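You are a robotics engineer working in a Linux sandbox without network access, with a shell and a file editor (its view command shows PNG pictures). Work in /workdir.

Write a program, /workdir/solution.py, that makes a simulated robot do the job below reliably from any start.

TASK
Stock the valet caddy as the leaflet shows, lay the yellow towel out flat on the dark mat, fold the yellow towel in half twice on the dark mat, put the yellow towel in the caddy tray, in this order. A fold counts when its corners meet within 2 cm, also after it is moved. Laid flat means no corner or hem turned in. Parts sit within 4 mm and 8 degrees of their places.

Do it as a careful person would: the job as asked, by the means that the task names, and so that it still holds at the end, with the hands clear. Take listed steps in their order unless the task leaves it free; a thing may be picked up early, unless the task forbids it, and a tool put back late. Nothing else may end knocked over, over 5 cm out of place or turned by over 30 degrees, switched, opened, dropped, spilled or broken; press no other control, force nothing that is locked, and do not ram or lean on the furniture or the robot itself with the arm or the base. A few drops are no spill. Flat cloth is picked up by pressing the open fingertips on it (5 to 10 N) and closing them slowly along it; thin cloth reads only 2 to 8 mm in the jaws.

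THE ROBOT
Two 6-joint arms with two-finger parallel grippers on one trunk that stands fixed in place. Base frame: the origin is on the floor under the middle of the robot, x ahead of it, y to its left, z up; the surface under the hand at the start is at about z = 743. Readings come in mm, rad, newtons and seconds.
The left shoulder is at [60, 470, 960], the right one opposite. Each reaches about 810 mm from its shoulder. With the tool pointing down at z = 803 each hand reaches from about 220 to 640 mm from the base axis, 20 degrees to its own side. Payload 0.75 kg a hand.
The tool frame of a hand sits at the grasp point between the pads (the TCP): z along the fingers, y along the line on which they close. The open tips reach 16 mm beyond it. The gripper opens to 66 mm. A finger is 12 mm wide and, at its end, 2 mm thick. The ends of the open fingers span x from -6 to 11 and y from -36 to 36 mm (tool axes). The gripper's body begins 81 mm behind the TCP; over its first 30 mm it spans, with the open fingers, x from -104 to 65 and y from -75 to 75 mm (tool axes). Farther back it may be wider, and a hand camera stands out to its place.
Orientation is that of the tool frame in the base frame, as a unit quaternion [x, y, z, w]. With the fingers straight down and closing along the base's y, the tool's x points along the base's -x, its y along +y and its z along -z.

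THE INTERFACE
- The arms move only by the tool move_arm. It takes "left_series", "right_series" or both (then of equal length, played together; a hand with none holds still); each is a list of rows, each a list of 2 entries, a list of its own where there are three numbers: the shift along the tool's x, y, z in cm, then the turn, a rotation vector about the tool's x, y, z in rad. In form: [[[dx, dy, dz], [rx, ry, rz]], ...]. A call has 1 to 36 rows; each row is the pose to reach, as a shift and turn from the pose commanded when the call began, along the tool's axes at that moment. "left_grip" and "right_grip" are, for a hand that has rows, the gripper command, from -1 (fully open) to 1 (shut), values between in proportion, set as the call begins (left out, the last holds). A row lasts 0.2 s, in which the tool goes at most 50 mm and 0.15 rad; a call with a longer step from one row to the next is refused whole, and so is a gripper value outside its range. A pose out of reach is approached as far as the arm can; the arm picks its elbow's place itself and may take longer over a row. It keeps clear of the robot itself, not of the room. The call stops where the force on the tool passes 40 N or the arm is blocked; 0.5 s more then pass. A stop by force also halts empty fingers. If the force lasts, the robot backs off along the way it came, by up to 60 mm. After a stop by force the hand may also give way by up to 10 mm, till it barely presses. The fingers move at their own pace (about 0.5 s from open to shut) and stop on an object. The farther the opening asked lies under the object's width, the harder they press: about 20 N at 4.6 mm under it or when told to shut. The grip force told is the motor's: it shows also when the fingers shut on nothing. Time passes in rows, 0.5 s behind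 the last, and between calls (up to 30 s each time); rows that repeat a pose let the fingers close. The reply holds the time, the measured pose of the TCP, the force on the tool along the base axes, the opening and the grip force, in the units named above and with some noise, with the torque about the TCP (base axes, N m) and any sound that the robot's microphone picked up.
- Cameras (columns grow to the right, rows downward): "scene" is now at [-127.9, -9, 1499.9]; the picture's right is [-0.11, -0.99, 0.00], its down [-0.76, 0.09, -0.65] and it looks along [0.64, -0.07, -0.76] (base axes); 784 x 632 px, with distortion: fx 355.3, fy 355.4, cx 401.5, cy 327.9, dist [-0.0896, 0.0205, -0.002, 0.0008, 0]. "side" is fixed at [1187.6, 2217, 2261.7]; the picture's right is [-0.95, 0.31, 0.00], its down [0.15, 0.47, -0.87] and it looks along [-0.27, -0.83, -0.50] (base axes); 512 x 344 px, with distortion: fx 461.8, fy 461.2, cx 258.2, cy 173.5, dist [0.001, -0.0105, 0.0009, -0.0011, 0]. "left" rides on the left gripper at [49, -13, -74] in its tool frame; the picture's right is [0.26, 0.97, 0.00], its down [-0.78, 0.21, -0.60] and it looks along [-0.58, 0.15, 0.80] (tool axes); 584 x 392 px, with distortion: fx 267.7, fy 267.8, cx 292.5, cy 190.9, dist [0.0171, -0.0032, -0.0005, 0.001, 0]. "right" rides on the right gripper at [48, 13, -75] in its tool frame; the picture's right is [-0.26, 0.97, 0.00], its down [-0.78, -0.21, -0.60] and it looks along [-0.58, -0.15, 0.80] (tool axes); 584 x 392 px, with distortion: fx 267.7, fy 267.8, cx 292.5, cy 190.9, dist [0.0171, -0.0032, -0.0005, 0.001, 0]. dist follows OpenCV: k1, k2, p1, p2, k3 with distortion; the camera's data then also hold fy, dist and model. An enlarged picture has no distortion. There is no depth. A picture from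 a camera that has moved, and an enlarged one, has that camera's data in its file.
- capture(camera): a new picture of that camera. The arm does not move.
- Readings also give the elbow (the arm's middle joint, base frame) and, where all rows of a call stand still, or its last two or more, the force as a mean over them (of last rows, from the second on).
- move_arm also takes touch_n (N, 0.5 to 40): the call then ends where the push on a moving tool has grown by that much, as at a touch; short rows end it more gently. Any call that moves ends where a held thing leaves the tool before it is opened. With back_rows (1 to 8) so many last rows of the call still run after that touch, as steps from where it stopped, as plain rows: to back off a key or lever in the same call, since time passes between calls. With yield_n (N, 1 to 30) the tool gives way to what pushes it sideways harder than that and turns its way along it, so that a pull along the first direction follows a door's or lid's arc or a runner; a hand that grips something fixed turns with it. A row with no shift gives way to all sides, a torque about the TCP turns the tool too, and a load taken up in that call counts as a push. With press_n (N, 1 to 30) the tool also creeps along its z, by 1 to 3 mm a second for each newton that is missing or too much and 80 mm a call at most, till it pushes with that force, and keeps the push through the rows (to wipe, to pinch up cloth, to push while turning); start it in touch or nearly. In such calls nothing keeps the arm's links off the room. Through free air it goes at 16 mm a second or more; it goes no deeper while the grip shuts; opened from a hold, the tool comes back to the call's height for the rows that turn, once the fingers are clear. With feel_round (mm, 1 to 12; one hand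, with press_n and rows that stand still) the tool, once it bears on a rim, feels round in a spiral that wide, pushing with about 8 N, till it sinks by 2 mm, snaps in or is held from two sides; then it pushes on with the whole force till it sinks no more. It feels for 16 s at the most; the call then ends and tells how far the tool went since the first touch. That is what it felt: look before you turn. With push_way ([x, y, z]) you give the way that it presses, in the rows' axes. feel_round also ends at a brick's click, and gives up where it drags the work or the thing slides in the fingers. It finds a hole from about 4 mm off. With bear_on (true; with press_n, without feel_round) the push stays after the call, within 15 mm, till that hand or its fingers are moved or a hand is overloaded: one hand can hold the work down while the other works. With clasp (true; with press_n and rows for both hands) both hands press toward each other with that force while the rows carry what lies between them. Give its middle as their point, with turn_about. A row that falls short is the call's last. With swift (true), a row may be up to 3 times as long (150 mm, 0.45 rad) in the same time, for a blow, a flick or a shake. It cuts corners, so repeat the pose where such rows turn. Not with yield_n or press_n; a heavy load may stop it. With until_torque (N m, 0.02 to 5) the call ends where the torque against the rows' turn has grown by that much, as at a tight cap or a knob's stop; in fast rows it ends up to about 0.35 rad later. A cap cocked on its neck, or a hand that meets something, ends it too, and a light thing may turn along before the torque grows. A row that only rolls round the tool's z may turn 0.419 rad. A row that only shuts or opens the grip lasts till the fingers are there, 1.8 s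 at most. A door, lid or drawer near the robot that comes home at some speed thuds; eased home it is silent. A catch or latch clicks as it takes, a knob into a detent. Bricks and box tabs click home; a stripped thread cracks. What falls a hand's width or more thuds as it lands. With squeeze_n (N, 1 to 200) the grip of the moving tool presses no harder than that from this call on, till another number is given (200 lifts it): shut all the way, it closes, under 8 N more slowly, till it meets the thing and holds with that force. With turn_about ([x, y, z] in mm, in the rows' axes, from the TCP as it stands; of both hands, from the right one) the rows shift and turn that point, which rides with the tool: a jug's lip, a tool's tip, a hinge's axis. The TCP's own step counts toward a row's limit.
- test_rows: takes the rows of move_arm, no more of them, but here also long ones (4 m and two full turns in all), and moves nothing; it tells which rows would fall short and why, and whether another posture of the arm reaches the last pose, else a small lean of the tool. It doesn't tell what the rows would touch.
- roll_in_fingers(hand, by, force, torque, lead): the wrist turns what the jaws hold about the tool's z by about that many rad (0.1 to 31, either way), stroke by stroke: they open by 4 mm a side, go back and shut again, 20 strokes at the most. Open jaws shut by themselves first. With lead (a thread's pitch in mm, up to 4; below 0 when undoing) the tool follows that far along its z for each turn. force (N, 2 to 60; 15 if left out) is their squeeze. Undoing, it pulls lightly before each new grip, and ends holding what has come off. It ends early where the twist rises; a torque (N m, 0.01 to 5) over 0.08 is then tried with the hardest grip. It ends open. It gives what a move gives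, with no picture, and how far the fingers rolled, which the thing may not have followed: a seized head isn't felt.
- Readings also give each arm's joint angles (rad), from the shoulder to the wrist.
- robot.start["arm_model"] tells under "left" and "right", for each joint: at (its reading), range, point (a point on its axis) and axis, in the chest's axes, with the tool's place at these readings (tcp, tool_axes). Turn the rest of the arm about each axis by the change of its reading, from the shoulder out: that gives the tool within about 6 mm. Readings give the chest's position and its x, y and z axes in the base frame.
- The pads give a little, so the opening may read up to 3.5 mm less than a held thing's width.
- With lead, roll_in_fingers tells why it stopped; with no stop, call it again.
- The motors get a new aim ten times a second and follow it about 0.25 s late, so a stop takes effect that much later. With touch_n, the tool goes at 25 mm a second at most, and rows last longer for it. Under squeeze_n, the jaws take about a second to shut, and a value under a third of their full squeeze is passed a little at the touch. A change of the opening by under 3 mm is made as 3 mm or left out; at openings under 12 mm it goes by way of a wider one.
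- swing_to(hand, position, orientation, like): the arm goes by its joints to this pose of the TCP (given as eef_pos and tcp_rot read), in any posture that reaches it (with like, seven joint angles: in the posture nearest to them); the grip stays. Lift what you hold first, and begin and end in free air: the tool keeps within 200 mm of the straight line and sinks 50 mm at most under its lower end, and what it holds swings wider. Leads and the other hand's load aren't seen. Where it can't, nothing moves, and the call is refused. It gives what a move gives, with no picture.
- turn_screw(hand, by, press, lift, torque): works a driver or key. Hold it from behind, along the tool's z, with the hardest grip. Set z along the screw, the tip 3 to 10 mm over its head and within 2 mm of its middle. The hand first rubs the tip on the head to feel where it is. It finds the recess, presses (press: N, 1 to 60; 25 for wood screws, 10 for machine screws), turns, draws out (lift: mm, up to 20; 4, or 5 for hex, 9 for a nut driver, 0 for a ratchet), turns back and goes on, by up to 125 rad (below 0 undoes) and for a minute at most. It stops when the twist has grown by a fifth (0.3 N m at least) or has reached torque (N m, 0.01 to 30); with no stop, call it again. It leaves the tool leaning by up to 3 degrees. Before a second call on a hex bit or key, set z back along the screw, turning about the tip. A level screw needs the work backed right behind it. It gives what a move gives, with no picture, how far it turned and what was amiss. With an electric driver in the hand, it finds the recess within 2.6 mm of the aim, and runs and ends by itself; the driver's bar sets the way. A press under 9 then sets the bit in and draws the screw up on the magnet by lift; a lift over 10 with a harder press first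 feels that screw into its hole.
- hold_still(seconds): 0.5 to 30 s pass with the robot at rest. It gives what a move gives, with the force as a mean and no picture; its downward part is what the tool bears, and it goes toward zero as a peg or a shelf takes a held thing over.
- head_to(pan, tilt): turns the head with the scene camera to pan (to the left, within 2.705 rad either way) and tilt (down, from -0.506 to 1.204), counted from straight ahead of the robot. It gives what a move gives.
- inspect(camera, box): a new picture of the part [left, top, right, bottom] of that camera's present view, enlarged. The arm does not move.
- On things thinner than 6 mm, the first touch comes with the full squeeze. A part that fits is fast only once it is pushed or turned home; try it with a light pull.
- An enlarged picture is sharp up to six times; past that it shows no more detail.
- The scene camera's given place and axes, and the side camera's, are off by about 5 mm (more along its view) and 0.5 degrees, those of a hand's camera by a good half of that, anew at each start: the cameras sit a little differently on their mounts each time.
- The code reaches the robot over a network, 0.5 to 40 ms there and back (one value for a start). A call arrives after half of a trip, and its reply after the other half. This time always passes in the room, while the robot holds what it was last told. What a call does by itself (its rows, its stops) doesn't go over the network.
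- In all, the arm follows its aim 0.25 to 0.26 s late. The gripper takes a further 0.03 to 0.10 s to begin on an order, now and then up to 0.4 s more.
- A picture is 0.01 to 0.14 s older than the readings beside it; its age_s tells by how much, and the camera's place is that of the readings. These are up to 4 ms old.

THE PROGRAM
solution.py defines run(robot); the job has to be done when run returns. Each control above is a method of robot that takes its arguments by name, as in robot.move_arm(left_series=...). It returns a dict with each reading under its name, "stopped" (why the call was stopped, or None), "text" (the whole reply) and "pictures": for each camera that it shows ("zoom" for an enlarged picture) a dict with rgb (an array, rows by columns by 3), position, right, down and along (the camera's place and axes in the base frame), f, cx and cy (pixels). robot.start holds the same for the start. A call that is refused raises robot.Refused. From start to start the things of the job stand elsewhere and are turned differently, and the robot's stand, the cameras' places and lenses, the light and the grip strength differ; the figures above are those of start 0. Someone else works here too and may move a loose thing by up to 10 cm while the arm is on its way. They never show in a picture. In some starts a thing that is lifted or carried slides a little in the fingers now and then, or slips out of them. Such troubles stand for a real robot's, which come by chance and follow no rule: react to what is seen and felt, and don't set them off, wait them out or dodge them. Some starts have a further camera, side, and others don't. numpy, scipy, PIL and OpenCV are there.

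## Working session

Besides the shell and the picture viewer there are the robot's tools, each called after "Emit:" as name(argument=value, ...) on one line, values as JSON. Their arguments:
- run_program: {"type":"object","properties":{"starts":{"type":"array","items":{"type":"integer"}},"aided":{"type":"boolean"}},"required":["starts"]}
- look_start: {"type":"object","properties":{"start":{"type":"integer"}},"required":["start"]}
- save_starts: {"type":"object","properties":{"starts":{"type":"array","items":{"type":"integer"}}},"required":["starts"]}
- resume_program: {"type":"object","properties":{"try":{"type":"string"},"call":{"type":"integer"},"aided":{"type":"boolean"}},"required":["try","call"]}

Start 0 reads:
time: 0.0
left_eef_pos: [269.1, 109.8, 1061.2]
left_tcp_rot: [0.0, 1.0, 0.006, -0.003]
left_contact_force: [0.4, -0.4, 1.2]
left_torque: [0.01, 0.0, 0.0]
left_width: 66.0
left_grip_force: 0.1
left_joint angles: [1.045, 0.206, 0.0, 1.299, 0.0, 1.649, 1.044]
left_elbow: [119.9, 366.0, 1241.1]
right_eef_pos: [329.6, -128.3, 1000.5]
right_tcp_rot: [-0.001, 1.0, -0.006, -0.005]
right_contact_force: [0.5, -0.5, -0.3]
right_torque: [-0.02, 0.02, 0.0]
right_width: 66.0
right_grip_force: 0.1
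right_joint angles: [0.902, 0.281, 0.0, 1.396, 0.0, 1.482, 0.901]
right_elbow: [146.8, -360.0, 1232.2]
chest position: [0.0, 0.0, 960.2]
chest axes: [[1.0, 0.0, 0.0], [0.0, 1.0, 0.0], [0.0, 0.0, 1.0]]
head pan, tilt: [-0.113, 0.867]
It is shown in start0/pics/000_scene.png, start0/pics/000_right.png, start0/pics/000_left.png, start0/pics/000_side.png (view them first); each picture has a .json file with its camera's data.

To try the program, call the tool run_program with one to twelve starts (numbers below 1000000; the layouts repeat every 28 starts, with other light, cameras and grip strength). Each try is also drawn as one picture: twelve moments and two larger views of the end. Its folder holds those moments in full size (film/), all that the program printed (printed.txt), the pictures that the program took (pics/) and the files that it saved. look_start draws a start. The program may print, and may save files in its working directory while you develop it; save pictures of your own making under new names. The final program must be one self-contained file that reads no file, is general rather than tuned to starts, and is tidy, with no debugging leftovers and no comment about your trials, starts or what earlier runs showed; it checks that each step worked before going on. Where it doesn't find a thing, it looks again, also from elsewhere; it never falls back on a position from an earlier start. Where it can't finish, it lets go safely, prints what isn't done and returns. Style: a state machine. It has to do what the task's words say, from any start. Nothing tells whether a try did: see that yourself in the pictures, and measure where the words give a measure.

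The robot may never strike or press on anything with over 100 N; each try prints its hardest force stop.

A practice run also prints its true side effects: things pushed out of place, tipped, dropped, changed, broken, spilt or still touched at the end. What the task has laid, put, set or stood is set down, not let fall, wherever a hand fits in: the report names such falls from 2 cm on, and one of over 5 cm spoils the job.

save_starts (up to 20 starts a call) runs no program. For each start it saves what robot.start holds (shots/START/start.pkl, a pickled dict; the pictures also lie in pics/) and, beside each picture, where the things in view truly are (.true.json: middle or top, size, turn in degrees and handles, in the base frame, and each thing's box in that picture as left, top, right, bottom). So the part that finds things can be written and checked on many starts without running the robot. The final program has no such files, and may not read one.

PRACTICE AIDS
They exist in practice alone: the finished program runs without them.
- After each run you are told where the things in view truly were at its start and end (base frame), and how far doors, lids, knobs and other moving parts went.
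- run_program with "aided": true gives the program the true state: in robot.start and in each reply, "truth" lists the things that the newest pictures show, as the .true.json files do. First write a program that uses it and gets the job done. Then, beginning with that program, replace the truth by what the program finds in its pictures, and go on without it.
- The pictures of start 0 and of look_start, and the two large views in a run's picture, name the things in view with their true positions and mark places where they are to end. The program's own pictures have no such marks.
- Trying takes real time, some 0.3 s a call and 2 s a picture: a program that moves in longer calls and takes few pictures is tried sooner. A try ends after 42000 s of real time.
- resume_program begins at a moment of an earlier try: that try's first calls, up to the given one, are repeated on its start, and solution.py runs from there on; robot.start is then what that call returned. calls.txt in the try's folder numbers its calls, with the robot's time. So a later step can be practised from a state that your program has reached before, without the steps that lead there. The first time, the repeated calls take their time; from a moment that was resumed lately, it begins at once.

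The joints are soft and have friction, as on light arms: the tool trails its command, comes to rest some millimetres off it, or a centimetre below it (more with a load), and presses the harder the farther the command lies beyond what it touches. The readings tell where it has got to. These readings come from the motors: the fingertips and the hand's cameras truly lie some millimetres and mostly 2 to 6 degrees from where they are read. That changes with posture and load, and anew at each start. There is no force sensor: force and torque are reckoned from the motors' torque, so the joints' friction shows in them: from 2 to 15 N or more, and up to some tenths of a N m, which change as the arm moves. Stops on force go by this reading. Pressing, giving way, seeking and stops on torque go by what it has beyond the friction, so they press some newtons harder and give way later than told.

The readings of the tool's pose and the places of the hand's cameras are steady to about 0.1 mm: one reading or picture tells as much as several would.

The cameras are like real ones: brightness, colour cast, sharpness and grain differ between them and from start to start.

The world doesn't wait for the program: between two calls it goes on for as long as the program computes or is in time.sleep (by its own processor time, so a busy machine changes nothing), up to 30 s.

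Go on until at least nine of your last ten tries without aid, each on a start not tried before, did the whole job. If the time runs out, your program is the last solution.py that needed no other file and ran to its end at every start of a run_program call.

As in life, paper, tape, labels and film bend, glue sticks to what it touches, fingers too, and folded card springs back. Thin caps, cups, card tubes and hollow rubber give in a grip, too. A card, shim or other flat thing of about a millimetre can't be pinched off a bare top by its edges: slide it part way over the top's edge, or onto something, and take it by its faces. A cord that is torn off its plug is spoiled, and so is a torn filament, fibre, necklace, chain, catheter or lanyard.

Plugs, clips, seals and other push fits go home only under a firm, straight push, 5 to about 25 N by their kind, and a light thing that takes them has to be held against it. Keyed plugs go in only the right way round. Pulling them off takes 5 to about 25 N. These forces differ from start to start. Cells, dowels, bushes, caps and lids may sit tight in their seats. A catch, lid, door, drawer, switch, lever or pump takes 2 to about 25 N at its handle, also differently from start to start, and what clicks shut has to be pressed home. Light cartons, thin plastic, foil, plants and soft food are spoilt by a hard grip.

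```bash
cd /workdir; ls -laR . | head -50; cat start0/pics/*.json; nproc; free -g; python3 -c "import cv2, scipy, numpy, sys; print(cv2.__version__, scipy.__version__, numpy.__version__, sys.version)"; pip list 2>/dev/null
```

```text
.:
total 16
drwxr-xr-x  4 agent agent 4096 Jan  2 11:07 .
drwxr-xr-x 22 root  root  4096 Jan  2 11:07 ..
drwxr-xr-x  2 agent agent 4096 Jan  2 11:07 pics
drwxr-xr-x  3 agent agent 4096 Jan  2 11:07 start0

./pics:
total 8
drwxr-xr-x 2 agent agent 4096 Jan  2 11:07 .
drwxr-xr-x 4 agent agent 4096 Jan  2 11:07 ..

./start0:
total 12
drwxr-xr-x 3 agent agent 4096 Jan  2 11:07 .
drwxr-xr-x 4 agent agent 4096 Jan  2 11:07 ..
drwxr-xr-x 2 agent agent 4096 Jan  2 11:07 pics

./start0/pics:
total 1500
drwxr-xr-x 2 agent agent   4096 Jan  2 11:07 .
drwxr-xr-x 3 agent agent   4096 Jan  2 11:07 ..
-rw-r--r-- 1 agent agent    272 Jan  1  1970 000_left.json
-rw-r--r-- 1 agent agent 271800 Jan  1  1970 000_left.png
-rw-r--r-- 1 agent agent    277 Jan  1  1970 000_right.json
-rw-r--r-- 1 agent agent 272728 Jan  1  1970 000_right.png
-rw-r--r-- 1 agent agent    274 Jan  1  1970 000_scene.json
-rw-r--r-- 1 agent agent 663183 Jan  1  1970 000_scene.png
-rw-r--r-- 1 agent agent    276 Jan  1  1970 000_side.json
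-rw-r--r-- 1 agent agent 294927 Jan  1  1970 000_side.png
{"position": [221.2, 95.3, 1136.5], "right": [-0.2558, 0.9667, 0.0135], "down": [0.7798, 0.198, 0.5939], "along": [0.5714, 0.1625, -0.8044], "f": 267.7, "cx": 292.5, "cy": 190.9, "fy": 267.8, "dist": [0.0171, -0.0032, -0.0005, 0.001, 0], "model": "radial", "age_s": 0.044}{"position": [283.1, -115.1, 1075.3], "right": [0.2549, 0.9668, -0.0146], "down": [0.7819, -0.1972, 0.5914], "along": [0.5689, -0.1621, -0.8063], "f": 267.7, "cx": 292.5, "cy": 190.9, "fy": 267.8, "dist": [0.0171, -0.0032, -0.0005, 0.001, 0], "model": "radial", "age_s": 0.046}{"position": [-127.9, -9.0, 1499.9], "right": [-0.1128, -0.9936, 0.0], "down": [-0.7577, 0.086, -0.6469], "along": [0.6428, -0.0729, -0.7626], "f": 355.3, "cx": 401.5, "cy": 327.9, "fy": 355.4, "dist": [-0.0896, 0.0205, -0.002, 0.0008, 0], "model": "radial", "age_s": 0.039}{"position": [1187.6, 2217.0, 2261.7], "right": [-0.9515, 0.3076, 0.0], "down": [0.1531, 0.4738, -0.8672], "along": [-0.2667, -0.8252, -0.4979], "f": 461.8, "cx": 258.2, "cy": 173.5, "fy": 461.2, "dist": [0.001, -0.0105, 0.0009, -0.0011, 0], "model": "radial", "age_s": 0.032}2
               total        used        free      shared  buff/cache   available
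Mem:               3           0           3           0           0           3
Swap:              0           0           0
4.12.0 1.16.1 2.3.5 3.13.15 (main, Aug  5 2026, 12:25:43) [GCC 15.3.0]
```

View /workdir/start0/pics/000_scene.png

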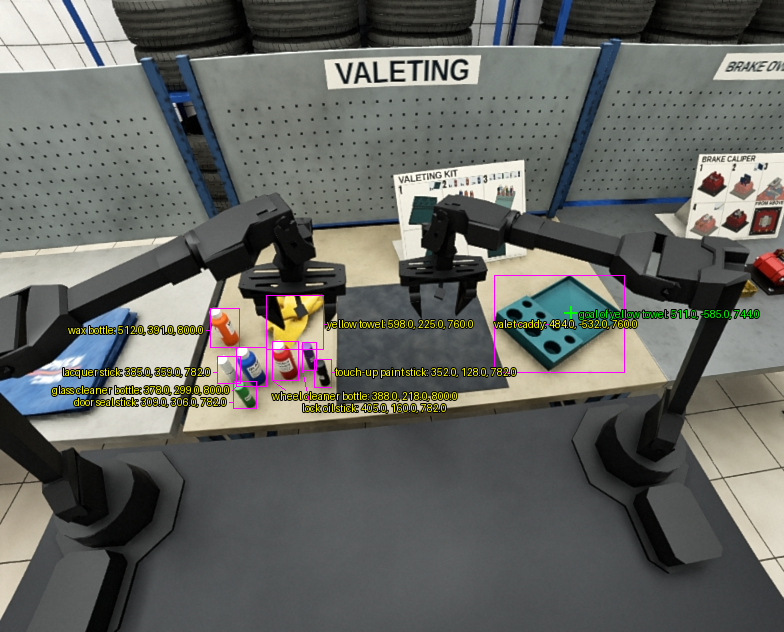

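View /workdir/start0/pics/000_right.png

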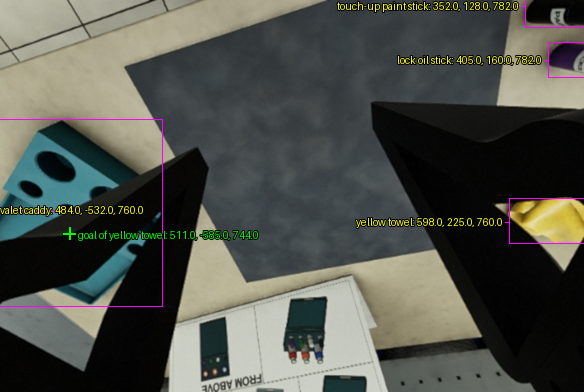

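View /workdir/start0/pics/000_left.png

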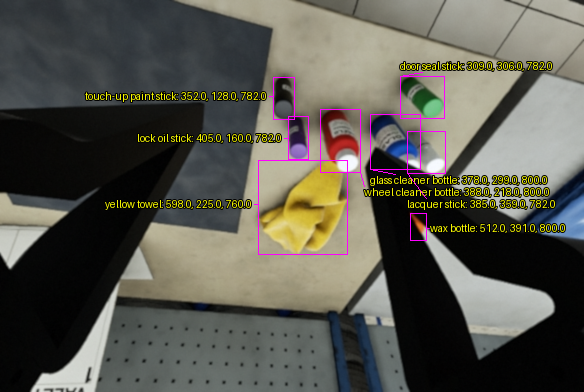

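View /workdir/start0/pics/000_side.png

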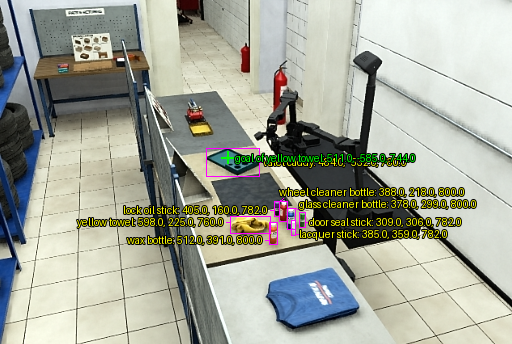

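Emit:
save_starts(starts=[0,1,2,3,4,5,6,7,8,9,10,11,12,13])

```text
shots/0: start.pkl, pics/000_scene.true.json, pics/000_right.true.json, pics/000_left.true.json, pics/000_side.true.json
shots/1: start.pkl, pics/000_scene.true.json, pics/000_right.true.json, pics/000_left.true.json, pics/000_side.true.json
shots/2: start.pkl, pics/000_scene.true.json, pics/000_right.true.json, pics/000_left.true.json
shots/3: start.pkl, pics/000_scene.true.json, pics/000_right.true.json, pics/000_left.true.json, pics/000_side.true.json
shots/4: start.pkl, pics/000_scene.true.json, pics/000_right.true.json, pics/000_left.true.json, pics/000_side.true.json
shots/5: start.pkl, pics/000_scene.true.json, pics/000_right.true.json, pics/000_left.true.json, pics/000_side.true.json
shots/6: start.pkl, pics/000_scene.true.json, pics/000_right.true.json, pics/000_left.true.json, pics/000_side.true.json
shots/7: start.pkl, pics/000_scene.true.json, pics/000_right.true.json, pics/000_left.true.json, pics/000_side.true.json
shots/8: start.pkl, pics/000_scene.true.json, pics/000_right.true.json, pics/000_left.true.json, pics/000_side.true.json
shots/9: start.pkl, pics/000_scene.true.json, pics/000_right.true.json, pics/000_left.true.json
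shots/10: start.pkl, pics/000_scene.true.json, pics/000_right.true.json, pics/000_left.true.json
shots/11: start.pkl, pics/000_scene.true.json, pics/000_right.true.json, pics/000_left.true.json, pics/000_side.true.json
shots/12: start.pkl, pics/000_scene.true.json, pics/000_right.true.json, pics/000_left.true.json, pics/000_side.true.json
shots/13: start.pkl, pics/000_scene.true.json, pics/000_right.true.json, pics/000_left.true.json, pics/000_side.true.json
```

Emit:
look_start(start=1)

```text
time: 0.0
left_eef_pos: [266.9, 115.4, 1085.6]
left_tcp_rot: [0.0, 1.0, 0.006, -0.003]
left_contact_force: [0.7, 0.1, 1.0]
left_torque: [-0.03, 0.01, 0.01]
left_width: 66.0
left_grip_force: 0.0
left_joint angles: [1.044, 0.194, 0.0, 1.236, 0.0, 1.726, 1.042]
left_elbow: [119.0, 370.0, 1243.1]
right_eef_pos: [333.9, -116.8, 995.6]
right_tcp_rot: [-0.001, 1.0, -0.004, -0.003]
right_contact_force: [-0.3, -0.4, -0.1]
right_torque: [0.04, -0.05, 0.0]
right_width: 66.0
right_grip_force: 0.1
right_joint angles: [0.911, 0.319, 0.0, 1.354, 0.002, 1.48, 0.909]
right_elbow: [152.2, -351.0, 1225.9]
chest position: [0.0, -0.0, 960.1]
chest axes: [[1.0, 0.0, 0.0], [0.0, 1.0, 0.0], [0.0, 0.0, 1.0]]
head pan, tilt: [0.017, 0.787]
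pictures: runs/002_start1/pics/000_scene.png, runs/002_start1/pics/000_right.png, runs/002_start1/pics/000_left.png, runs/002_start1/pics/000_side.png
```

```bash
cd /workdir; cat shots/0/pics/000_scene.true.json; echo; ls shots/0 shots/0/pics; python3 -c "
import pickle
d=pickle.load(open('shots/0/start.pkl','rb'))
for k,v in d.items():
    if k=='pictures':
        for c,p in v.items(): print(c,{a:(b if a!='rgb' else b.shape) for a,b in p.items()})
    else: print(k,repr(v))
"
```

```text
{"time_s": 0.0, "things": [{"name": "valet caddy", "centre": [484.0, -532.0, 760.0], "size": [204.0, 322.0, 40.0], "yaw": 27.0, "tilt": 0, "foot_top_z": [740.0, 780.0], "box": [494, 275, 624, 372]}, {"name": "glass cleaner bottle", "centre": [378.0, 299.0, 800.0], "size": [42.0, 42.0, 120.0], "yaw": 156.0, "tilt": 0, "foot_top_z": [740.0, 860.0], "box": [236, 347, 266, 386]}, {"name": "wax bottle", "centre": [512.0, 391.0, 800.0], "size": [42.0, 42.0, 120.0], "yaw": -160.0, "tilt": 0, "foot_top_z": [740.0, 860.0], "box": [210, 308, 239, 347]}, {"name": "wheel cleaner bottle", "centre": [388.0, 218.0, 800.0], "size": [42.0, 42.0, 120.0], "yaw": -94.0, "tilt": 0, "foot_top_z": [740.0, 860.0], "box": [272, 341, 298, 380]}, {"name": "touch-up paint stick", "centre": [352.0, 128.0, 782.0], "size": [25.0, 25.0, 85.0], "yaw": 45.0, "tilt": 0, "foot_top_z": [740.0, 825.0], "box": [314, 359, 331, 387]}, {"name": "lacquer stick", "centre": [385.0, 359.0, 782.0], "size": [25.0, 25.0, 85.0], "yaw": -57.0, "tilt": 0, "foot_top_z": [740.0, 825.0], "box": [217, 356, 240, 383]}, {"name": "door seal stick", "centre": [309.0, 306.0, 782.0], "size": [25.0, 25.0, 85.0], "yaw": 166.0, "tilt": 0, "foot_top_z": [740.0, 825.0], "box": [233, 381, 256, 408]}, {"name": "lock oil stick", "centre": [405.0, 160.0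, 782.0], "size": [25.0, 25.0, 85.0], "yaw": -21.0, "tilt": 0, "foot_top_z": [740.0, 825.0], "box": [302, 342, 316, 370]}, {"name": "yellow towel", "centre": [598.0, 225.0, 760.0], "corners": [[533.0, 294.0, 757.0], [453.0, 243.0, 741.0], [629.0, 139.0, 747.0], [700.0, 210.0, 757.0]], "top_z": 803.0, "own_corners": [[612.0, 260.0, 741.0], [672.0, 174.0, 741.0], [700.0, 210.0, 757.0], [453.0, 243.0, 741.0]], "lies_open": 0.25, "box": [266, 295, 323, 349]}, {"name": "dark mat", "top": [485.0, -110.0, 743.0], "size": [416.0, 396.0], "yaw": -90.0}, {"name": "caddy tray", "top": [511.0, -585.0, 744.0], "size": [192.0, 192.0], "yaw": 27.0}]}
shots/0:
pics
start.pkl

shots/0/pics:
000_left.json
000_left.png
000_left.true.json
000_right.json
000_right.png
000_right.true.json
000_scene.json
000_scene.png
000_scene.true.json
000_side.json
000_side.png
000_side.true.json
stopped None
text 'time: 0.0\nleft_eef_pos: [269.1, 109.8, 1061.2]\nleft_tcp_rot: [0.0, 1.0, 0.006, -0.003]\nleft_contact_force: [0.4, -0.4, 1.2]\nleft_torque: [0.01, 0.0, 0.0]\nleft_width: 66.0\nleft_grip_force: 0.1\nleft_joint angles: [1.045, 0.206, 0.0, 1.299, 0.0, 1.649, 1.044]\nleft_elbow: [119.9, 366.0, 1241.1]\nright_eef_pos: [329.6, -128.3, 1000.5]\nright_tcp_rot: [-0.001, 1.0, -0.006, -0.005]\nright_contact_force: [0.5, -0.5, -0.3]\nright_torque: [-0.02, 0.02, 0.0]\nright_width: 66.0\nright_grip_force: 0.1\nright_joint angles: [0.902, 0.281, 0.0, 1.396, 0.0, 1.482, 0.901]\nright_elbow: [146.8, -360.0, 1232.2]\nchest position: [0.0, 0.0, 960.2]\nchest axes: [[1.0, 0.0, 0.0], [0.0, 1.0, 0.0], [0.0, 0.0, 1.0]]\nhead pan, tilt: [-0.113, 0.867]'
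time 0.0
left_eef_pos [269.1, 109.8, 1061.2]
left_tcp_rot [0.0, 1.0, 0.006, -0.003]
left_contact_force [0.4, -0.4, 1.2]
left_torque [0.01, 0.0, 0.0]
left_width 66.0
left_grip_force 0.1
left_joint angles [1.045, 0.206, 0.0, 1.299, 0.0, 1.649, 1.044]
left_elbow [119.9, 366.0, 1241.1]
right_eef_pos [329.6, -128.3, 1000.5]
right_tcp_rot [-0.001, 1.0, -0.006, -0.005]
right_contact_force [0.5, -0.5, -0.3]
right_torque [-0.02, 0.02, 0.0]
right_width 66.0
right_grip_force 0.1
right_joint angles [0.902, 0.281, 0.0, 1.396, 0.0, 1.482, 0.901]
right_elbow [146.8, -360.0, 1232.2]
chest position [0.0, 0.0, 960.2]
chest axes [[1.0, 0.0, 0.0], [0.0, 1.0, 0.0], [0.0, 0.0, 1.0]]
head pan, tilt [-0.113, 0.867]
scene {'position': array([-127.9,   -9. , 1499.9]), 'right': array([-0.1128, -0.9936,  0.    ]), 'down': array([-0.7577,  0.086 , -0.6469]), 'along': array([ 0.6428, -0.0729, -0.7626]), 'f': 355.3, 'cx': 401.5, 'cy': 327.9, 'fy': 355.4, 'dist': array([-0.0896,  0.0205, -0.002 ,  0.0008,  0.    ]), 'model': 'radial', 'age_s': 0.039, 'rgb': (632, 784, 3)}
right {'position': array([ 283.1, -115.1, 1075.3]), 'right': array([ 0.2549,  0.9668, -0.0146]), 'down': array([ 0.7819, -0.1972,  0.5914]), 'along': array([ 0.5689, -0.1621, -0.8063]), 'f': 267.7, 'cx': 292.5, 'cy': 190.9, 'fy': 267.8, 'dist': array([ 0.0171, -0.0032, -0.0005,  0.001 ,  0.    ]), 'model': 'radial', 'age_s': 0.046, 'rgb': (392, 584, 3)}
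left {'position': array([ 221.2,   95.3, 1136.5]), 'right': array([-0.2558,  0.9667,  0.0135]), 'down': array([0.7798, 0.198 , 0.5939]), 'along': array([ 0.5714,  0.1625, -0.8044]), 'f': 267.7, 'cx': 292.5, 'cy': 190.9, 'fy': 267.8, 'dist': array([ 0.0171, -0.0032, -0.0005,  0.001 ,  0.    ]), 'model': 'radial', 'age_s': 0.044, 'rgb': (392, 584, 3)}
side {'position': array([1187.6, 2217. , 2261.7]), 'right': array([-0.9515,  0.3076,  0.    ]), 'down': array([ 0.1531,  0.4738, -0.8672]), 'along': array([-0.2667, -0.8252, -0.4979]), 'f': 461.8, 'cx': 258.2, 'cy': 173.5, 'fy': 461.2, 'dist': array([ 0.001 , -0.0105,  0.0009, -0.0011,  0.    ]), 'model': 'radial', 'age_s': 0.032, 'rgb': (344, 512, 3)}
arm_model {'left': {'at': [1.04475, 0.20665, 0.0, 1.29887, 0.00035, 1.64951, 1.04371], 'range': [[-3.05433, 3.05433], [-1.81514, 1.22173], [0.0, 0.0], [0.03491, 3.10669], [-3.05433, 3.05433], [-1.8326, 2.19911], [-3.05433, 3.05433]], 'point': [[60.0, 470.0, -48.1], [60.0, 470.0, 0.0], [60.0, 470.0, 0.0], [120.2, 366.4, 281.4], [220.4, 193.8, 294.4], [270.5, 107.5, 301.0], [269.8, 108.7, 196.2]], 'axis': [[0.0, 0.0, -1.0], [0.8648, 0.5021, 0.0], [0.0, 0.0, 0.0], [0.8648, 0.5021, 0.0], [-0.5011, 0.863, -0.0652], [0.8648, 0.5021, -0.0004], [0.0071, -0.0114, 0.9999]], 'slides': [False, False, False, False, False, False, False], 'tcp': [269.2, 109.8, 101.2], 'tool_axes': [[-1.0, 0.0002, 0.0063], [0.0003, 0.9999, 0.0114], [-0.0063, 0.0114, -0.9999]]}, 'right': {'at': [0.90251, 0.2803, 0.0, 1.39679, 0.00017, 1.48126, 0.90024], 'range': [[-3.05433, 3.05433], [-1.81514, 1.22173], [0.0, 0.0], [0.03491, 3.10669], [-3.05433, 3.05433], [-1.8326, 2.19911], [-3.05433, 3.05433]], 'point': [[60.0, -470.0, -48.0], [60.0, -470.0, 0.0], [60.0, -470.0, 0.0], [146.9, -360.0, 271.8], [270.1, -203.9,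 250.6], [331.7, -125.8, 240.0], [330.6, -127.2, 135.3]], 'axis': [[0.0, 0.0, 1.0], [-0.7849, 0.6197, 0.0], [0.0, 0.0, 0.0], [-0.7849, 0.6197, 0.0], [0.6162, 0.7804, -0.1061], [-0.7849, 0.6197, 0.0001], [-0.0105, -0.0131, -0.9999]], 'slides': [False, False, False, False, False, False, False], 'tcp': [329.7, -128.4, 40.3], 'tool_axes': [[-1.0, -0.0013, 0.0097], [-0.0014, 0.9999, -0.013], [-0.0097, -0.0131, -0.9999]]}}
```

Emit:
save_starts(starts=[14,15,16,17,18,19,20,21,22,23,24,25,26,27])

```text
shots/14: start.pkl, pics/000_scene.true.json, pics/000_right.true.json, pics/000_left.true.json, pics/000_side.true.json
shots/15: start.pkl, pics/000_scene.true.json, pics/000_right.true.json, pics/000_left.true.json, pics/000_side.true.json
shots/16: start.pkl, pics/000_scene.true.json, pics/000_right.true.json, pics/000_left.true.json, pics/000_side.true.json
shots/17: start.pkl, pics/000_scene.true.json, pics/000_right.true.json, pics/000_left.true.json, pics/000_side.true.json
shots/18: start.pkl, pics/000_scene.true.json, pics/000_right.true.json, pics/000_left.true.json, pics/000_side.true.json
shots/19: start.pkl, pics/000_scene.true.json, pics/000_right.true.json, pics/000_left.true.json
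shots/20: start.pkl, pics/000_scene.true.json, pics/000_right.true.json, pics/000_left.true.json, pics/000_side.true.json
shots/21: start.pkl, pics/000_scene.true.json, pics/000_right.true.json, pics/000_left.true.json
shots/22: start.pkl, pics/000_scene.true.json, pics/000_right.true.json, pics/000_left.true.json, pics/000_side.true.json
shots/23: start.pkl, pics/000_scene.true.json, pics/000_right.true.json, pics/000_left.true.json
shots/24: start.pkl, pics/000_scene.true.json, pics/000_right.true.json, pics/000_left.true.json
shots/25: start.pkl, pics/000_scene.true.json, pics/000_right.true.json, pics/000_left.true.json, pics/000_side.true.json
shots/26: start.pkl, pics/000_scene.true.json, pics/000_right.true.json, pics/000_left.true.json
shots/27: start.pkl, pics/000_scene.true.json, pics/000_right.true.json, pics/000_left.true.json, pics/000_side.true.json
```

```bash
cd /workdir; mkdir -p dev view; python3 -c "
import pickle,json,numpy as np,cv2
ims=[]
for s in range(28):
    d=pickle.load(open(f'shots/{s}/start.pkl','rb'))
    im=d['pictures']['scene']['rgb'][100:480,100:740].copy()
    cv2.putText(im,str(s),(5,25),0,1,(255,0,0),2)
    ims.append(im)
    T={}
    for c in ['scene','left','right','side']:
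        try:
            for t in json.load(open(f'shots/{s}/pics/000_{c}.true.json'))['things']: T[t['name']]=t
        except FileNotFoundError: pass
    print(s, d['head pan, tilt'], d['pictures']['scene']['position'], d['left_eef_pos'], d['right_eef_pos'])
    for n,t in T.items():
        print('    ',n,t.get('centre',t.get('top')),t.get('size'),t.get('yaw'),t.get('lies_open',''),t.get('top_z',''))
for k in range(5):
    g=ims[k*6:k*6+6]
    while len(g)<6: g.append(np.zeros_like(ims[0]))
    cv2.imwrite(f'view/ov{k}.png',np.vstack([np.hstack(g[i*2:i*2+2]) for i in range(3)])[:,:,::-1])
"
```

```text
0 [-0.113, 0.867] [-127.9   -9.  1499.9] [269.1, 109.8, 1061.2] [329.6, -128.3, 1000.5]
     valet caddy [484.0, -532.0, 760.0] [204.0, 322.0, 40.0] 27.0  
     glass cleaner bottle [378.0, 299.0, 800.0] [42.0, 42.0, 120.0] 156.0  
     wax bottle [512.0, 391.0, 800.0] [42.0, 42.0, 120.0] -160.0  
     wheel cleaner bottle [388.0, 218.0, 800.0] [42.0, 42.0, 120.0] -94.0  
     touch-up paint stick [352.0, 128.0, 782.0] [25.0, 25.0, 85.0] 45.0  
     lacquer stick [385.0, 359.0, 782.0] [25.0, 25.0, 85.0] -57.0  
     door seal stick [309.0, 306.0, 782.0] [25.0, 25.0, 85.0] 166.0  
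     lock oil stick [405.0, 160.0, 782.0] [25.0, 25.0, 85.0] -21.0  
     yellow towel [598.0, 225.0, 760.0] None None 0.25 803.0
     dark mat [485.0, -110.0, 743.0] [416.0, 396.0] -90.0  
     caddy tray [511.0, -585.0, 744.0] [192.0, 192.0] 27.0  
1 [0.017, 0.787] [-1.2330e+02  1.5000e+00  1.5064e+03] [266.9, 115.4, 1085.6] [333.9, -116.8, 995.6]
     valet caddy [439.0, -522.0, 760.0] [204.0, 322.0, 40.0] 40.0  
     glass cleaner bottle [367.0, 435.0, 800.0] [42.0, 42.0, 120.0] 121.0  
     wax bottle [318.0, 204.0, 800.0] [42.0, 42.0, 120.0] -105.0  
     wheel cleaner bottle [328.0, 309.0, 800.0] [42.0, 42.0, 120.0] -101.0  
     touch-up paint stick [248.0, 214.0, 782.0] [25.0, 25.0, 85.0] -25.0  
     lacquer stick [327.0, 373.0, 782.0] [25.0, 25.0, 85.0] 0.0  
     door seal stick [234.0, 355.0, 782.0] [25.0, 25.0, 85.0] 169.0  
     lock oil stick [272.0, 308.0, 782.0] [25.0, 25.0, 85.0] 165.0  
     yellow towel [555.0, 270.0, 762.0] None None 0.24 809.0
     dark mat [435.0, -60.0, 743.0] [416.0, 396.0] -90.0  
     caddy tray [477.0, -567.0, 744.0] [192.0, 192.0] 40.0  
2 [-0.051, 1.018] [-136.7   -3.6 1488.5] [318.2, 156.7, 1030.4] [368.8, -197.6, 996.8]
     valet caddy [498.0, -536.0, 760.0] [204.0, 322.0, 40.0] -1.0  
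     glass cleaner bottle [447.0, 351.0, 800.0] [42.0, 42.0, 120.0] -83.0  
     wax bottle [304.0, 390.0, 800.0] [42.0, 42.0, 120.0] -60.0  
     wheel cleaner bottle [385.0, 222.0, 800.0] [42.0, 42.0, 120.0] -67.0  
     touch-up paint stick [368.0, 289.0, 782.0] [25.0, 25.0, 85.0] -71.0  
     lacquer stick [422.0, 135.0, 782.0] [25.0, 25.0, 85.0] 79.0  
     door seal stick [315.0, 327.0, 782.0] [25.0, 25.0, 85.0] -91.0  
     lock oil stick [297.0, 192.0, 782.0] [25.0, 25.0, 85.0] -91.0  
     yellow towel [597.0, 261.0, 761.0] None None 0.27 811.0
     dark mat [485.0, -110.0, 743.0] [416.0, 396.0] -90.0  
     caddy tray [496.0, -595.0, 744.0] [192.0, 192.0] -1.0  Traceback (most recent call last):
  File "<string>", line 14, in <module>
    print(s, d['head pan, tilt'], d['pictures']['scene']['position'], d['left_eef_pos'], d['right_eef_pos'])
             ~^^^^^^^^^^^^^^^^^^
KeyError: 'head pan, tilt'
```

View /workdir/view/ov0.png

```text
The path /workdir/view/ov0.png does not exist. Please provide a valid path.
```

```bash
cd /workdir; python3 -c "
import pickle,json,numpy as np,cv2
ims=[]
for s in range(28):
    d=pickle.load(open(f'shots/{s}/start.pkl','rb'))
    im=d['pictures']['scene']['rgb'][100:480,100:740].copy()
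    cv2.putText(im,str(s),(5,25),0,1,(255,0,0),2)
    ims.append(im)
    T={}
    for c in ['scene','left','right','side']:
        try:
            for t in json.load(open(f'shots/{s}/pics/000_{c}.true.json'))['things']: T[t['name']]=t
        except FileNotFoundError: pass
    print(s, d.get('head pan, tilt'), d['pictures']['scene']['position'].tolist(), d['chest position'], d['pictures']['scene']['rgb'].shape, d['pictures']['left']['rgb'].shape)
    print('   ', '; '.join(n.split()[0][:5]+n.split()[-1][:1]+' '+','.join(str(int(x)) for x in t.get('centre',t.get('top')))+(' y%d'%t['yaw'] if n in ('valet caddy','dark mat') else '') for n,t in T.items() if n!='caddy tray'))
    if s==3: print(d['text'])
for k in range(5):
    g=ims[k*6:k*6+6]
    while len(g)<6: g.append(np.zeros_like(ims[0]))
    cv2.imwrite(f'view/ov{k}.png',np.vstack([np.hstack(g[i*2:i*2+2]) for i in range(3)])[:,:,::-1])
"
```

```text
0 [-0.113, 0.867] [-127.9, -9.0, 1499.9] [0.0, 0.0, 960.2] (632, 784, 3) (392, 584, 3)
    valetc 484,-532,760 y27; glassb 378,299,800; waxb 512,391,800; wheelb 388,218,800; touchs 352,128,782; lacqus 385,359,782; doors 309,306,782; locks 405,160,782; yellot 598,225,760; darkm 485,-110,743 y-90
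1 [0.017, 0.787] [-123.3, 1.5, 1506.4] [0.0, -0.0, 960.1] (632, 784, 3) (392, 584, 3)
    valetc 439,-522,760 y40; glassb 367,435,800; waxb 318,204,800; wheelb 328,309,800; touchs 248,214,782; lacqus 327,373,782; doors 234,355,782; locks 272,308,782; yellot 555,270,762; darkm 435,-60,743 y-90
2 [-0.051, 1.018] [-136.7, -3.6, 1488.5] [0.2, -0.1, 960.0] (632, 784, 3) (392, 584, 3)
    valetc 498,-536,760 y-1; glassb 447,351,800; waxb 304,390,800; wheelb 385,222,800; touchs 368,289,782; lacqus 422,135,782; doors 315,327,782; locks 297,192,782; yellot 597,261,761; darkm 485,-110,743 y-90
3 None [19.0, 845.4, 1904.1] [-0.0, 0.0, 959.9] (632, 784, 3) (392, 584, 3)
    valetc 388,-419,760 y-96; glassb 223,265,800; waxb 310,257,800; wheelb 218,481,800; touchs 288,331,782; lacqus 192,346,782; doors 320,520,782; locks 383,431,782; yellot 491,307,760; darkm 385,-10,743 y-90
time: 0.0
left_eef_pos: [358.0, 215.8, 1060.0]
left_tcp_rot: [0.001, 1.0, 0.004, -0.006]
left_contact_force: [-0.1, 0.3, -0.3]
left_torque: [-0.02, 0.02, -0.01]
left_width: 65.9
left_grip_force: 0.1
left_joint angles: [0.705, 0.12, 0.0, 1.421, 0.002, 1.616, 0.703]
left_elbow: [132.0, 407.9, 1251.1]
right_eef_pos: [395.3, -469.5, 1036.1]
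right_tcp_rot: [0.0, 1.0, -0.001, -0.004]
right_contact_force: [0.5, 0.1, -0.6]
right_torque: [0.0, 0.01, -0.01]
right_width: 65.9
right_grip_force: 0.0
right_joint angles: [0.003, -0.07, 0.0, 1.731, -0.002, 1.489, 0.002]
right_elbow: [99.0, -469.9, 1263.1]
chest position: [-0.0, 0.0, 959.9]
chest axes: [[1.0, 0.0, 0.0], [0.0, 1.0, 0.0], [0.0, 0.0, 1.0]]
4 [-0.084, 0.801] [-124.2, -7.0, 1505.3] [-0.1, -0.0, 960.1] (632, 784, 3) (392, 584, 3)
    valetc 420,-564,760 y-47; glassb 329,307,800; waxb 303,135,800; wheelb 309,224,800; touchs 435,355,782; lacqus 310,398,782; doors 240,232,782; locks 396,410,782; yellot 501,238,758; darkm 435,-110,743 y-90
5 [-0.15, 0.855] [-127.7, -11.9, 1500.7] [0.1, -0.0, 959.9] (632, 784, 3) (392, 584, 3)
    valetc 531,-583,760 y-31; glassb 467,308,800; waxb 324,342,800; wheelb 360,181,800; touchs 394,265,782; lacqus 330,115,782; doors 343,266,782; locks 389,118,782; yellot 602,248,759; darkm 485,-160,743 y-90
6 [-0.005, 0.864] [-127.2, -0.4, 1500.2] [-0.1, 0.1, 960.0] (632, 784, 3) (392, 584, 3)
    valetc 467,-399,760 y-69; glassb 425,508,800; waxb 380,303,800; wheelb 337,534,800; touchs 298,329,782; lacqus 251,454,782; doors 250,288,782; locks 332,416,782; yellot 593,409,760; darkm 435,40,743 y-90; valetl 758,-6,873
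7 [-0.08, 0.742] [-121.5, -7.0, 1510.1] [-0.1, -0.3, 960.1] (632, 784, 3) (392, 584, 3)
    valetc 491,-479,760 y-83; glassb 484,398,800; waxb 370,147,800; wheelb 388,262,800; touchs 312,276,782; lacqus 289,210,782; doors 415,381,782; locks 308,348,782; yellot 589,223,756; darkm 485,-110,743 y-90
8 [-0.091, 0.766] [-122.5, -7.6, 1508.2] [-0.1, -0.1, 960.0] (632, 784, 3) (392, 584, 3)
    valetc 418,-484,760 y16; glassb 352,355,800; waxb 267,320,800; wheelb 342,247,800; touchs 411,451,782; lacqus 260,202,782; doors 275,434,782; locks 251,258,782; yellot 545,288,758; darkm 435,-60,743 y-90
9 [0.014, 0.887] [-128.6, 1.0, 1498.2] [-0.0, 0.1, 959.9] (632, 784, 3) (392, 584, 3)
    valetc 474,-373,760 y-56; glassb 313,474,800; waxb 374,313,800; wheelb 336,559,800; touchs 274,347,782; lacqus 297,295,782; doors 486,538,782; locks 337,399,782; yellot 581,369,763; darkm 435,40,743 y-90
10 [0.016, 1.005] [-135.8, 1.1, 1489.4] [0.3, -0.1, 960.0] (632, 784, 3) (392, 584, 3)
    valetc 502,-479,760 y-169; glassb 393,438,800; waxb 359,197,800; wheelb 327,273,800; touchs 303,379,782; lacqus 279,164,782; doors 555,165,782; locks 241,288,782; yellot 543,358,758; darkm 435,-60,743 y-90
11 [0.003, 0.97] [-133.5, 0.3, 1492.0] [0.0, -0.2, 959.9] (632, 784, 3) (392, 584, 3)
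    valetc 420,-424,760 y2; glassb 310,481,800; waxb 337,301,800; wheelb 327,362,800; touchs 391,547,782; lacqus 249,292,782; doors 284,423,782; locks 241,368,782; yellot 559,409,760; darkm 435,40,743 y-90; valetl 743,-206,873
12 [-0.168, 0.972] [-134.7, -12.2, 1491.8] [0.0, -0.0, 960.0] (632, 784, 3) (392, 584, 3)
    valetc 402,-473,760 y-39; glassb 254,250,800; waxb 371,210,800; wheelb 263,426,800; touchs 235,361,782; lacqus 261,180,782; doors 488,434,782; locks 323,308,782; yellot 526,283,758; darkm 435,-60,743 y-90
13 [-0.157, 1.018] [-137.4, -10.9, 1488.6] [-0.1, 0.1, 960.0] (632, 784, 3) (392, 584, 3)
    valetc 350,-482,760 y6; glassb 272,342,800; waxb 360,210,800; wheelb 410,448,800; touchs 240,403,782; lacqus 335,344,782; doors 299,216,782; locks 335,411,782; yellot 571,299,755; darkm 435,-60,743 y-90
14 [-0.119, 0.929] [-131.5, -9.1, 1495.0] [0.0, 0.1, 960.0] (632, 784, 3) (392, 584, 3)
    valetc 414,-460,760 y-73; glassb 428,404,800; waxb 344,228,800; wheelb 250,239,800; touchs 261,337,782; lacqus 334,360,782; doors 306,414,782; locks 285,473,782; yellot 582,275,757; darkm 435,-60,743 y-90
15 [-0.147, 1.021] [-137.6, -10.2, 1488.3] [-0.1, -0.1, 960.0] (632, 784, 3) (392, 584, 3)
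    valetc 440,-464,760 y68; glassb 493,423,800; waxb 258,208,800; wheelb 324,286,800; touchs 380,418,782; lacqus 352,176,782; doors 249,396,782; locks 246,268,782; yellot 501,288,758; darkm 435,-60,743 y-90
16 [-0.066, 0.939] [-131.8, -5.0, 1494.2] [-0.1, 0.1, 960.0] (632, 784, 3) (392, 584, 3)
    valetc 397,-395,760 y7; glassb 378,518,800; waxb 248,299,800; wheelb 346,345,800; touchs 412,302,782; lacqus 311,466,782; doors 314,421,782; locks 254,441,782; yellot 534,409,758; darkm 435,40,743 y-90; valetl 759,-71,873
17 [-0.065, 0.911] [-130.1, -5.1, 1496.4] [0.0, 0.0, 960.2] (632, 784, 3) (392, 584, 3)
    valetc 453,-480,760 y-100; glassb 253,433,800; waxb 250,359,800; wheelb 430,433,800; touchs 369,198,782; lacqus 274,184,782; doors 527,176,782; locks 335,396,782; yellot 501,288,758; darkm 435,-60,743 y-90
18 [-0.052, 0.972] [-133.7, -3.8, 1491.9] [0.1, 0.0, 960.0] (632, 784, 3) (392, 584, 3)
    valetc 405,-509,760 y16; glassb 340,298,800; waxb 273,396,800; wheelb 346,190,800; touchs 239,298,782; lacqus 259,143,782; doors 369,368,782; locks 288,214,782; yellot 553,281,758; darkm 435,-110,743 y-90
19 [0.009, 0.918] [-130.3, 0.6, 1495.9] [0.1, 0.0, 959.9] (632, 784, 3) (392, 584, 3)
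    valetc 394,-407,760 y88; glassb 368,267,800; waxb 517,468,800; wheelb 398,511,800; touchs 316,440,782; lacqus 269,238,782; doors 329,363,782; locks 248,300,782; yellot 554,319,761; darkm 435,-10,743 y-90
20 [-0.096, 0.96] [-133.2, -7.2, 1492.8] [0.1, -0.0, 960.0] (632, 784, 3) (392, 584, 3)
    valetc 442,-457,760 y-96; glassb 334,312,800; waxb 422,144,800; wheelb 424,393,800; touchs 341,148,782; lacqus 357,252,782; doors 359,421,782; locks 314,201,782; yellot 632,224,761; darkm 485,-110,743 y-90
21 [-0.075, 0.89] [-128.8, -5.9, 1498.1] [-0.2, -0.0, 960.0] (632, 784, 3) (392, 584, 3)
    valetc 417,-451,760 y-87; glassb 297,336,800; waxb 251,186,800; wheelb 349,435,800; touchs 404,209,782; lacqus 247,407,782; doors 330,233,782; locks 233,247,782; yellot 530,267,756; darkm 435,-60,743 y-90
22 [0.026, 0.883] [-128.4, 2.0, 1498.5] [-0.1, 0.0, 960.1] (632, 784, 3) (392, 584, 3)
    valetc 368,-381,760 y96; glassb 381,509,800; waxb 316,302,800; wheelb 267,369,800; touchs 245,478,782; lacqus 320,549,782; doors 235,297,782; locks 242,551,782; yellot 487,389,760; darkm 385,40,743 y-90; valetl 733,-43,873
23 [0.014, 0.745] [-121.3, 1.2, 1509.9] [-0.1, -0.0, 960.0] (632, 784, 3) (392, 584, 3)
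    valetc 476,-385,760 y20; glassb 312,446,800; waxb 300,304,800; wheelb 366,315,800; touchs 352,562,782; lacqus 244,291,782; doors 389,486,782; locks 242,400,782; yellot 582,408,759; darkm 435,40,743 y-90
24 [-0.134, 0.883] [-129.0, -10.6, 1498.6] [-0.0, 0.0, 960.2] (632, 784, 3) (392, 584, 3)
    valetc 471,-518,760 y-72; glassb 307,288,800; waxb 401,147,800; wheelb 386,245,800; touchs 372,318,782; lacqus 301,156,782; doors 318,346,782; locks 413,392,782; yellot 612,221,757; darkm 485,-110,743 y-90
25 [0.077, 0.929] [-131.1, 5.8, 1495.1] [-0.1, 0.0, 960.0] (632, 784, 3) (392, 584, 3)
    valetc 513,-365,760 y-12; glassb 269,479,800; waxb 342,296,800; wheelb 330,376,800; touchs 415,500,782; lacqus 256,340,782; doors 331,453,782; locks 273,421,782; yellot 552,447,755; darkm 435,40,743 y-90
26 [0.021, 0.756] [-121.8, 1.7, 1509.1] [-0.1, -0.0, 959.9] (632, 784, 3) (392, 584, 3)
    valetc 473,-358,760 y165; glassb 329,406,800; waxb 313,321,800; wheelb 304,541,800; touchs 255,408,782; lacqus 251,464,782; doors 321,463,782; locks 413,531,782; yellot 555,375,757; darkm 435,40,743 y-90
27 [-0.002, 0.974] [-133.7, -0.1, 1491.6] [0.1, 0.1, 960.0] (632, 784, 3) (392, 584, 3)
    valetc 501,-549,760 y26; glassb 344,392,800; waxb 251,396,800; wheelb 316,271,800; touchs 402,379,782; lacqus 308,162,782; doors 389,140,782; locks 245,214,782; yellot 501,238,758; darkm 435,-110,743 y-90
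```

View /workdir/view/ov0.png

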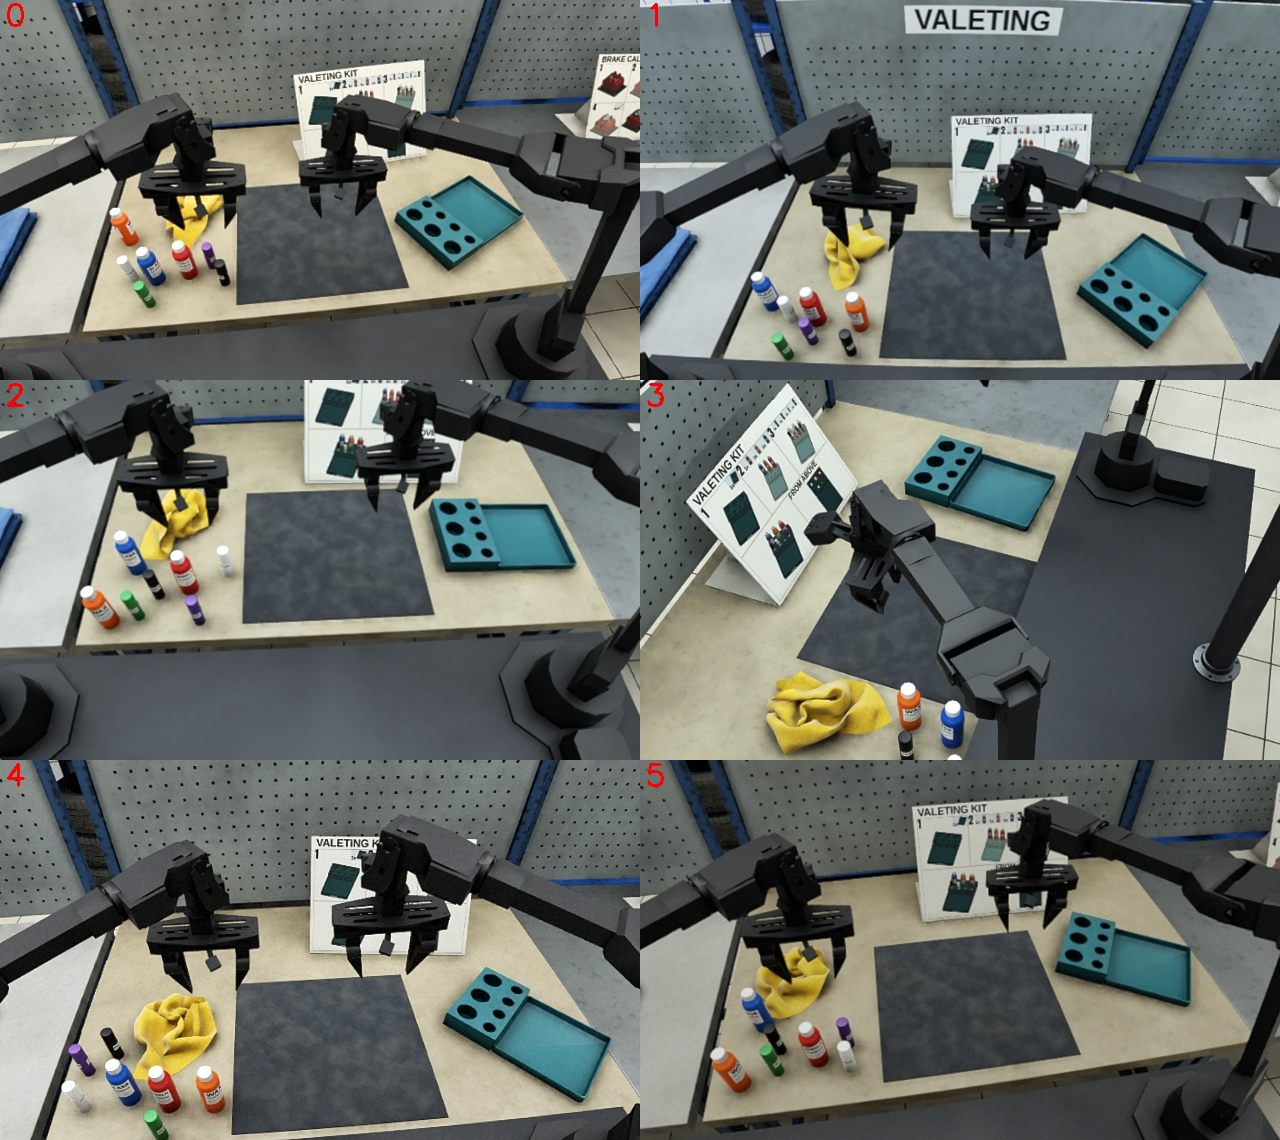

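View /workdir/view/ov1.png

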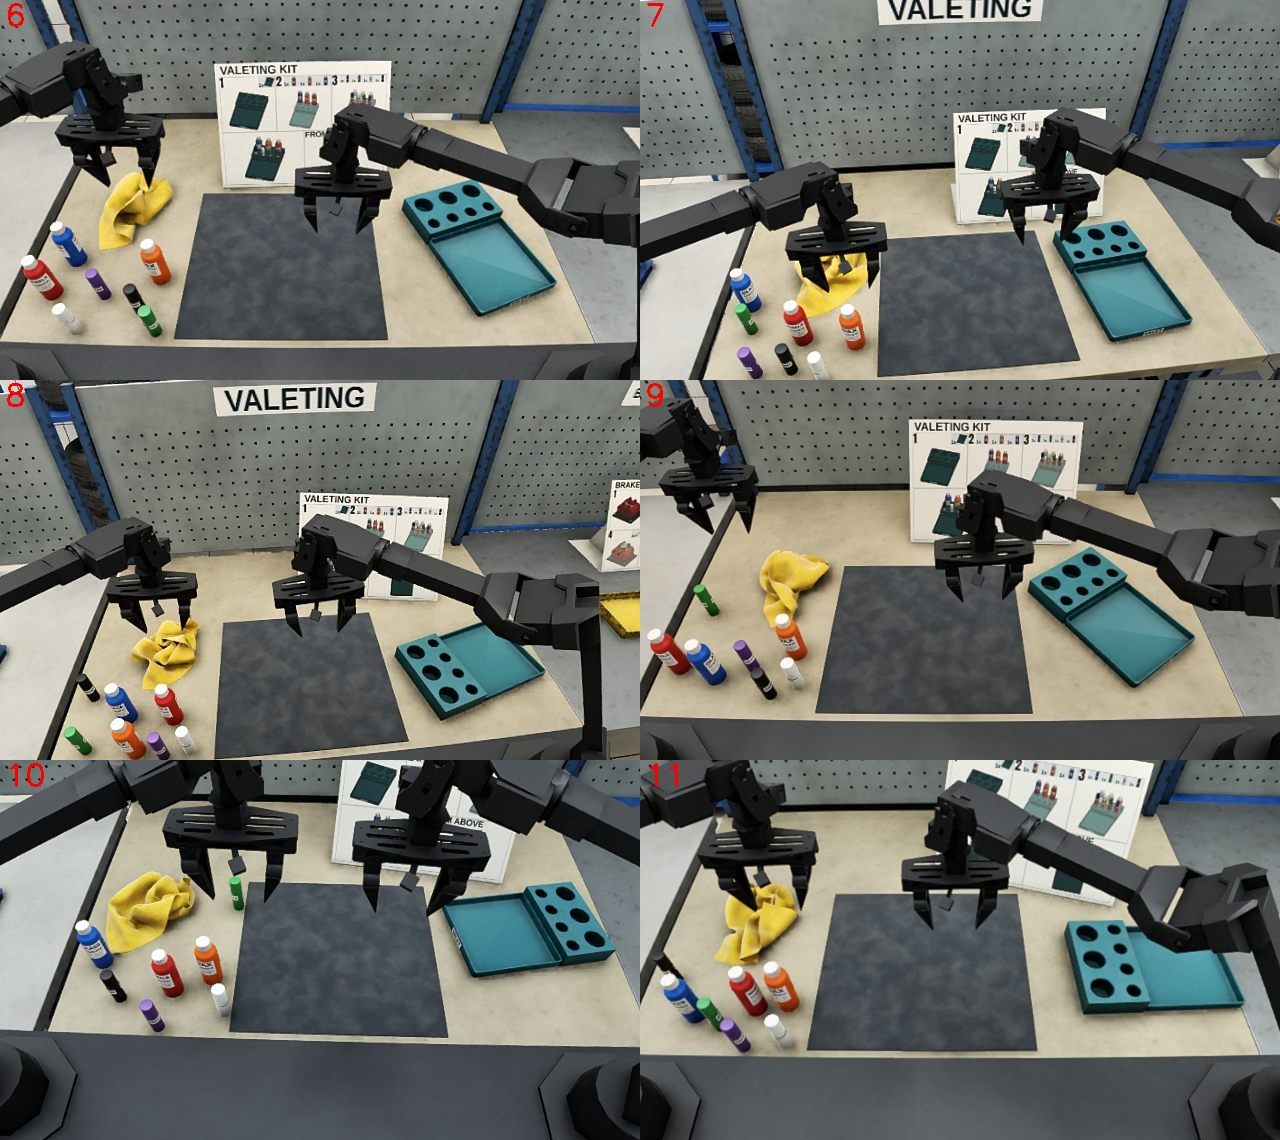

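```bash
cd /workdir; cat > solution.py <<'EOF'
import numpy as np, time, cv2
def run(robot):
    print([m for m in dir(robot) if not m.startswith('_')])
    t=time.time()
    rows=[[[0,2.0*(i+1),-0.3*(i+1)],[0,0,0]] for i in range(15)]
    rows2=[[[0,-2.0*(i+1),-0.3*(i+1)],[0,0,0]] for i in range(15)]
    r=robot.move_arm(left_series=rows,right_series=rows2)
    print(time.time()-t); print(r['text']); print(r.keys(), type(r['pictures']), list(r['pictures'].keys()))
    t=time.time()
    r=robot.capture(camera='scene')
    print(time.time()-t); print(r['text']); print(r.keys(), list(r['pictures'].keys()))
    t=time.time()
    r=robot.inspect(camera='scene',box=[380,150,540,280])
    print(time.time()-t); print(r['text']); print({k:(v if k!='rgb' else v.shape) for k,v in r['pictures']['zoom'].items()})
    r=robot.inspect(camera='scene',box=[480,260,640,390])
    r=robot.inspect(camera='scene',box=[190,280,350,420])
    r=robot.inspect(camera='scene',box=[450,210,530,270])
    print({k:(v if k!='rgb' else v.shape) for k,v in r['pictures']['zoom'].items()})
    r=robot.inspect(camera='left',box=[200,100,400,300])
    print({k:(v if k!='rgb' else v.shape) for k,v in r['pictures']['zoom'].items()})
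    r=robot.test_rows(left_series=[[[0,-80,20],[0,0,0]]])
    print(r)
    r=robot.hold_still(seconds=0.5)
    print(r)
    r=robot.head_to(pan=0,tilt=0.9)
    print(r['text'], list(r['pictures'].keys()))
EOF
```

```text
(no output)
```

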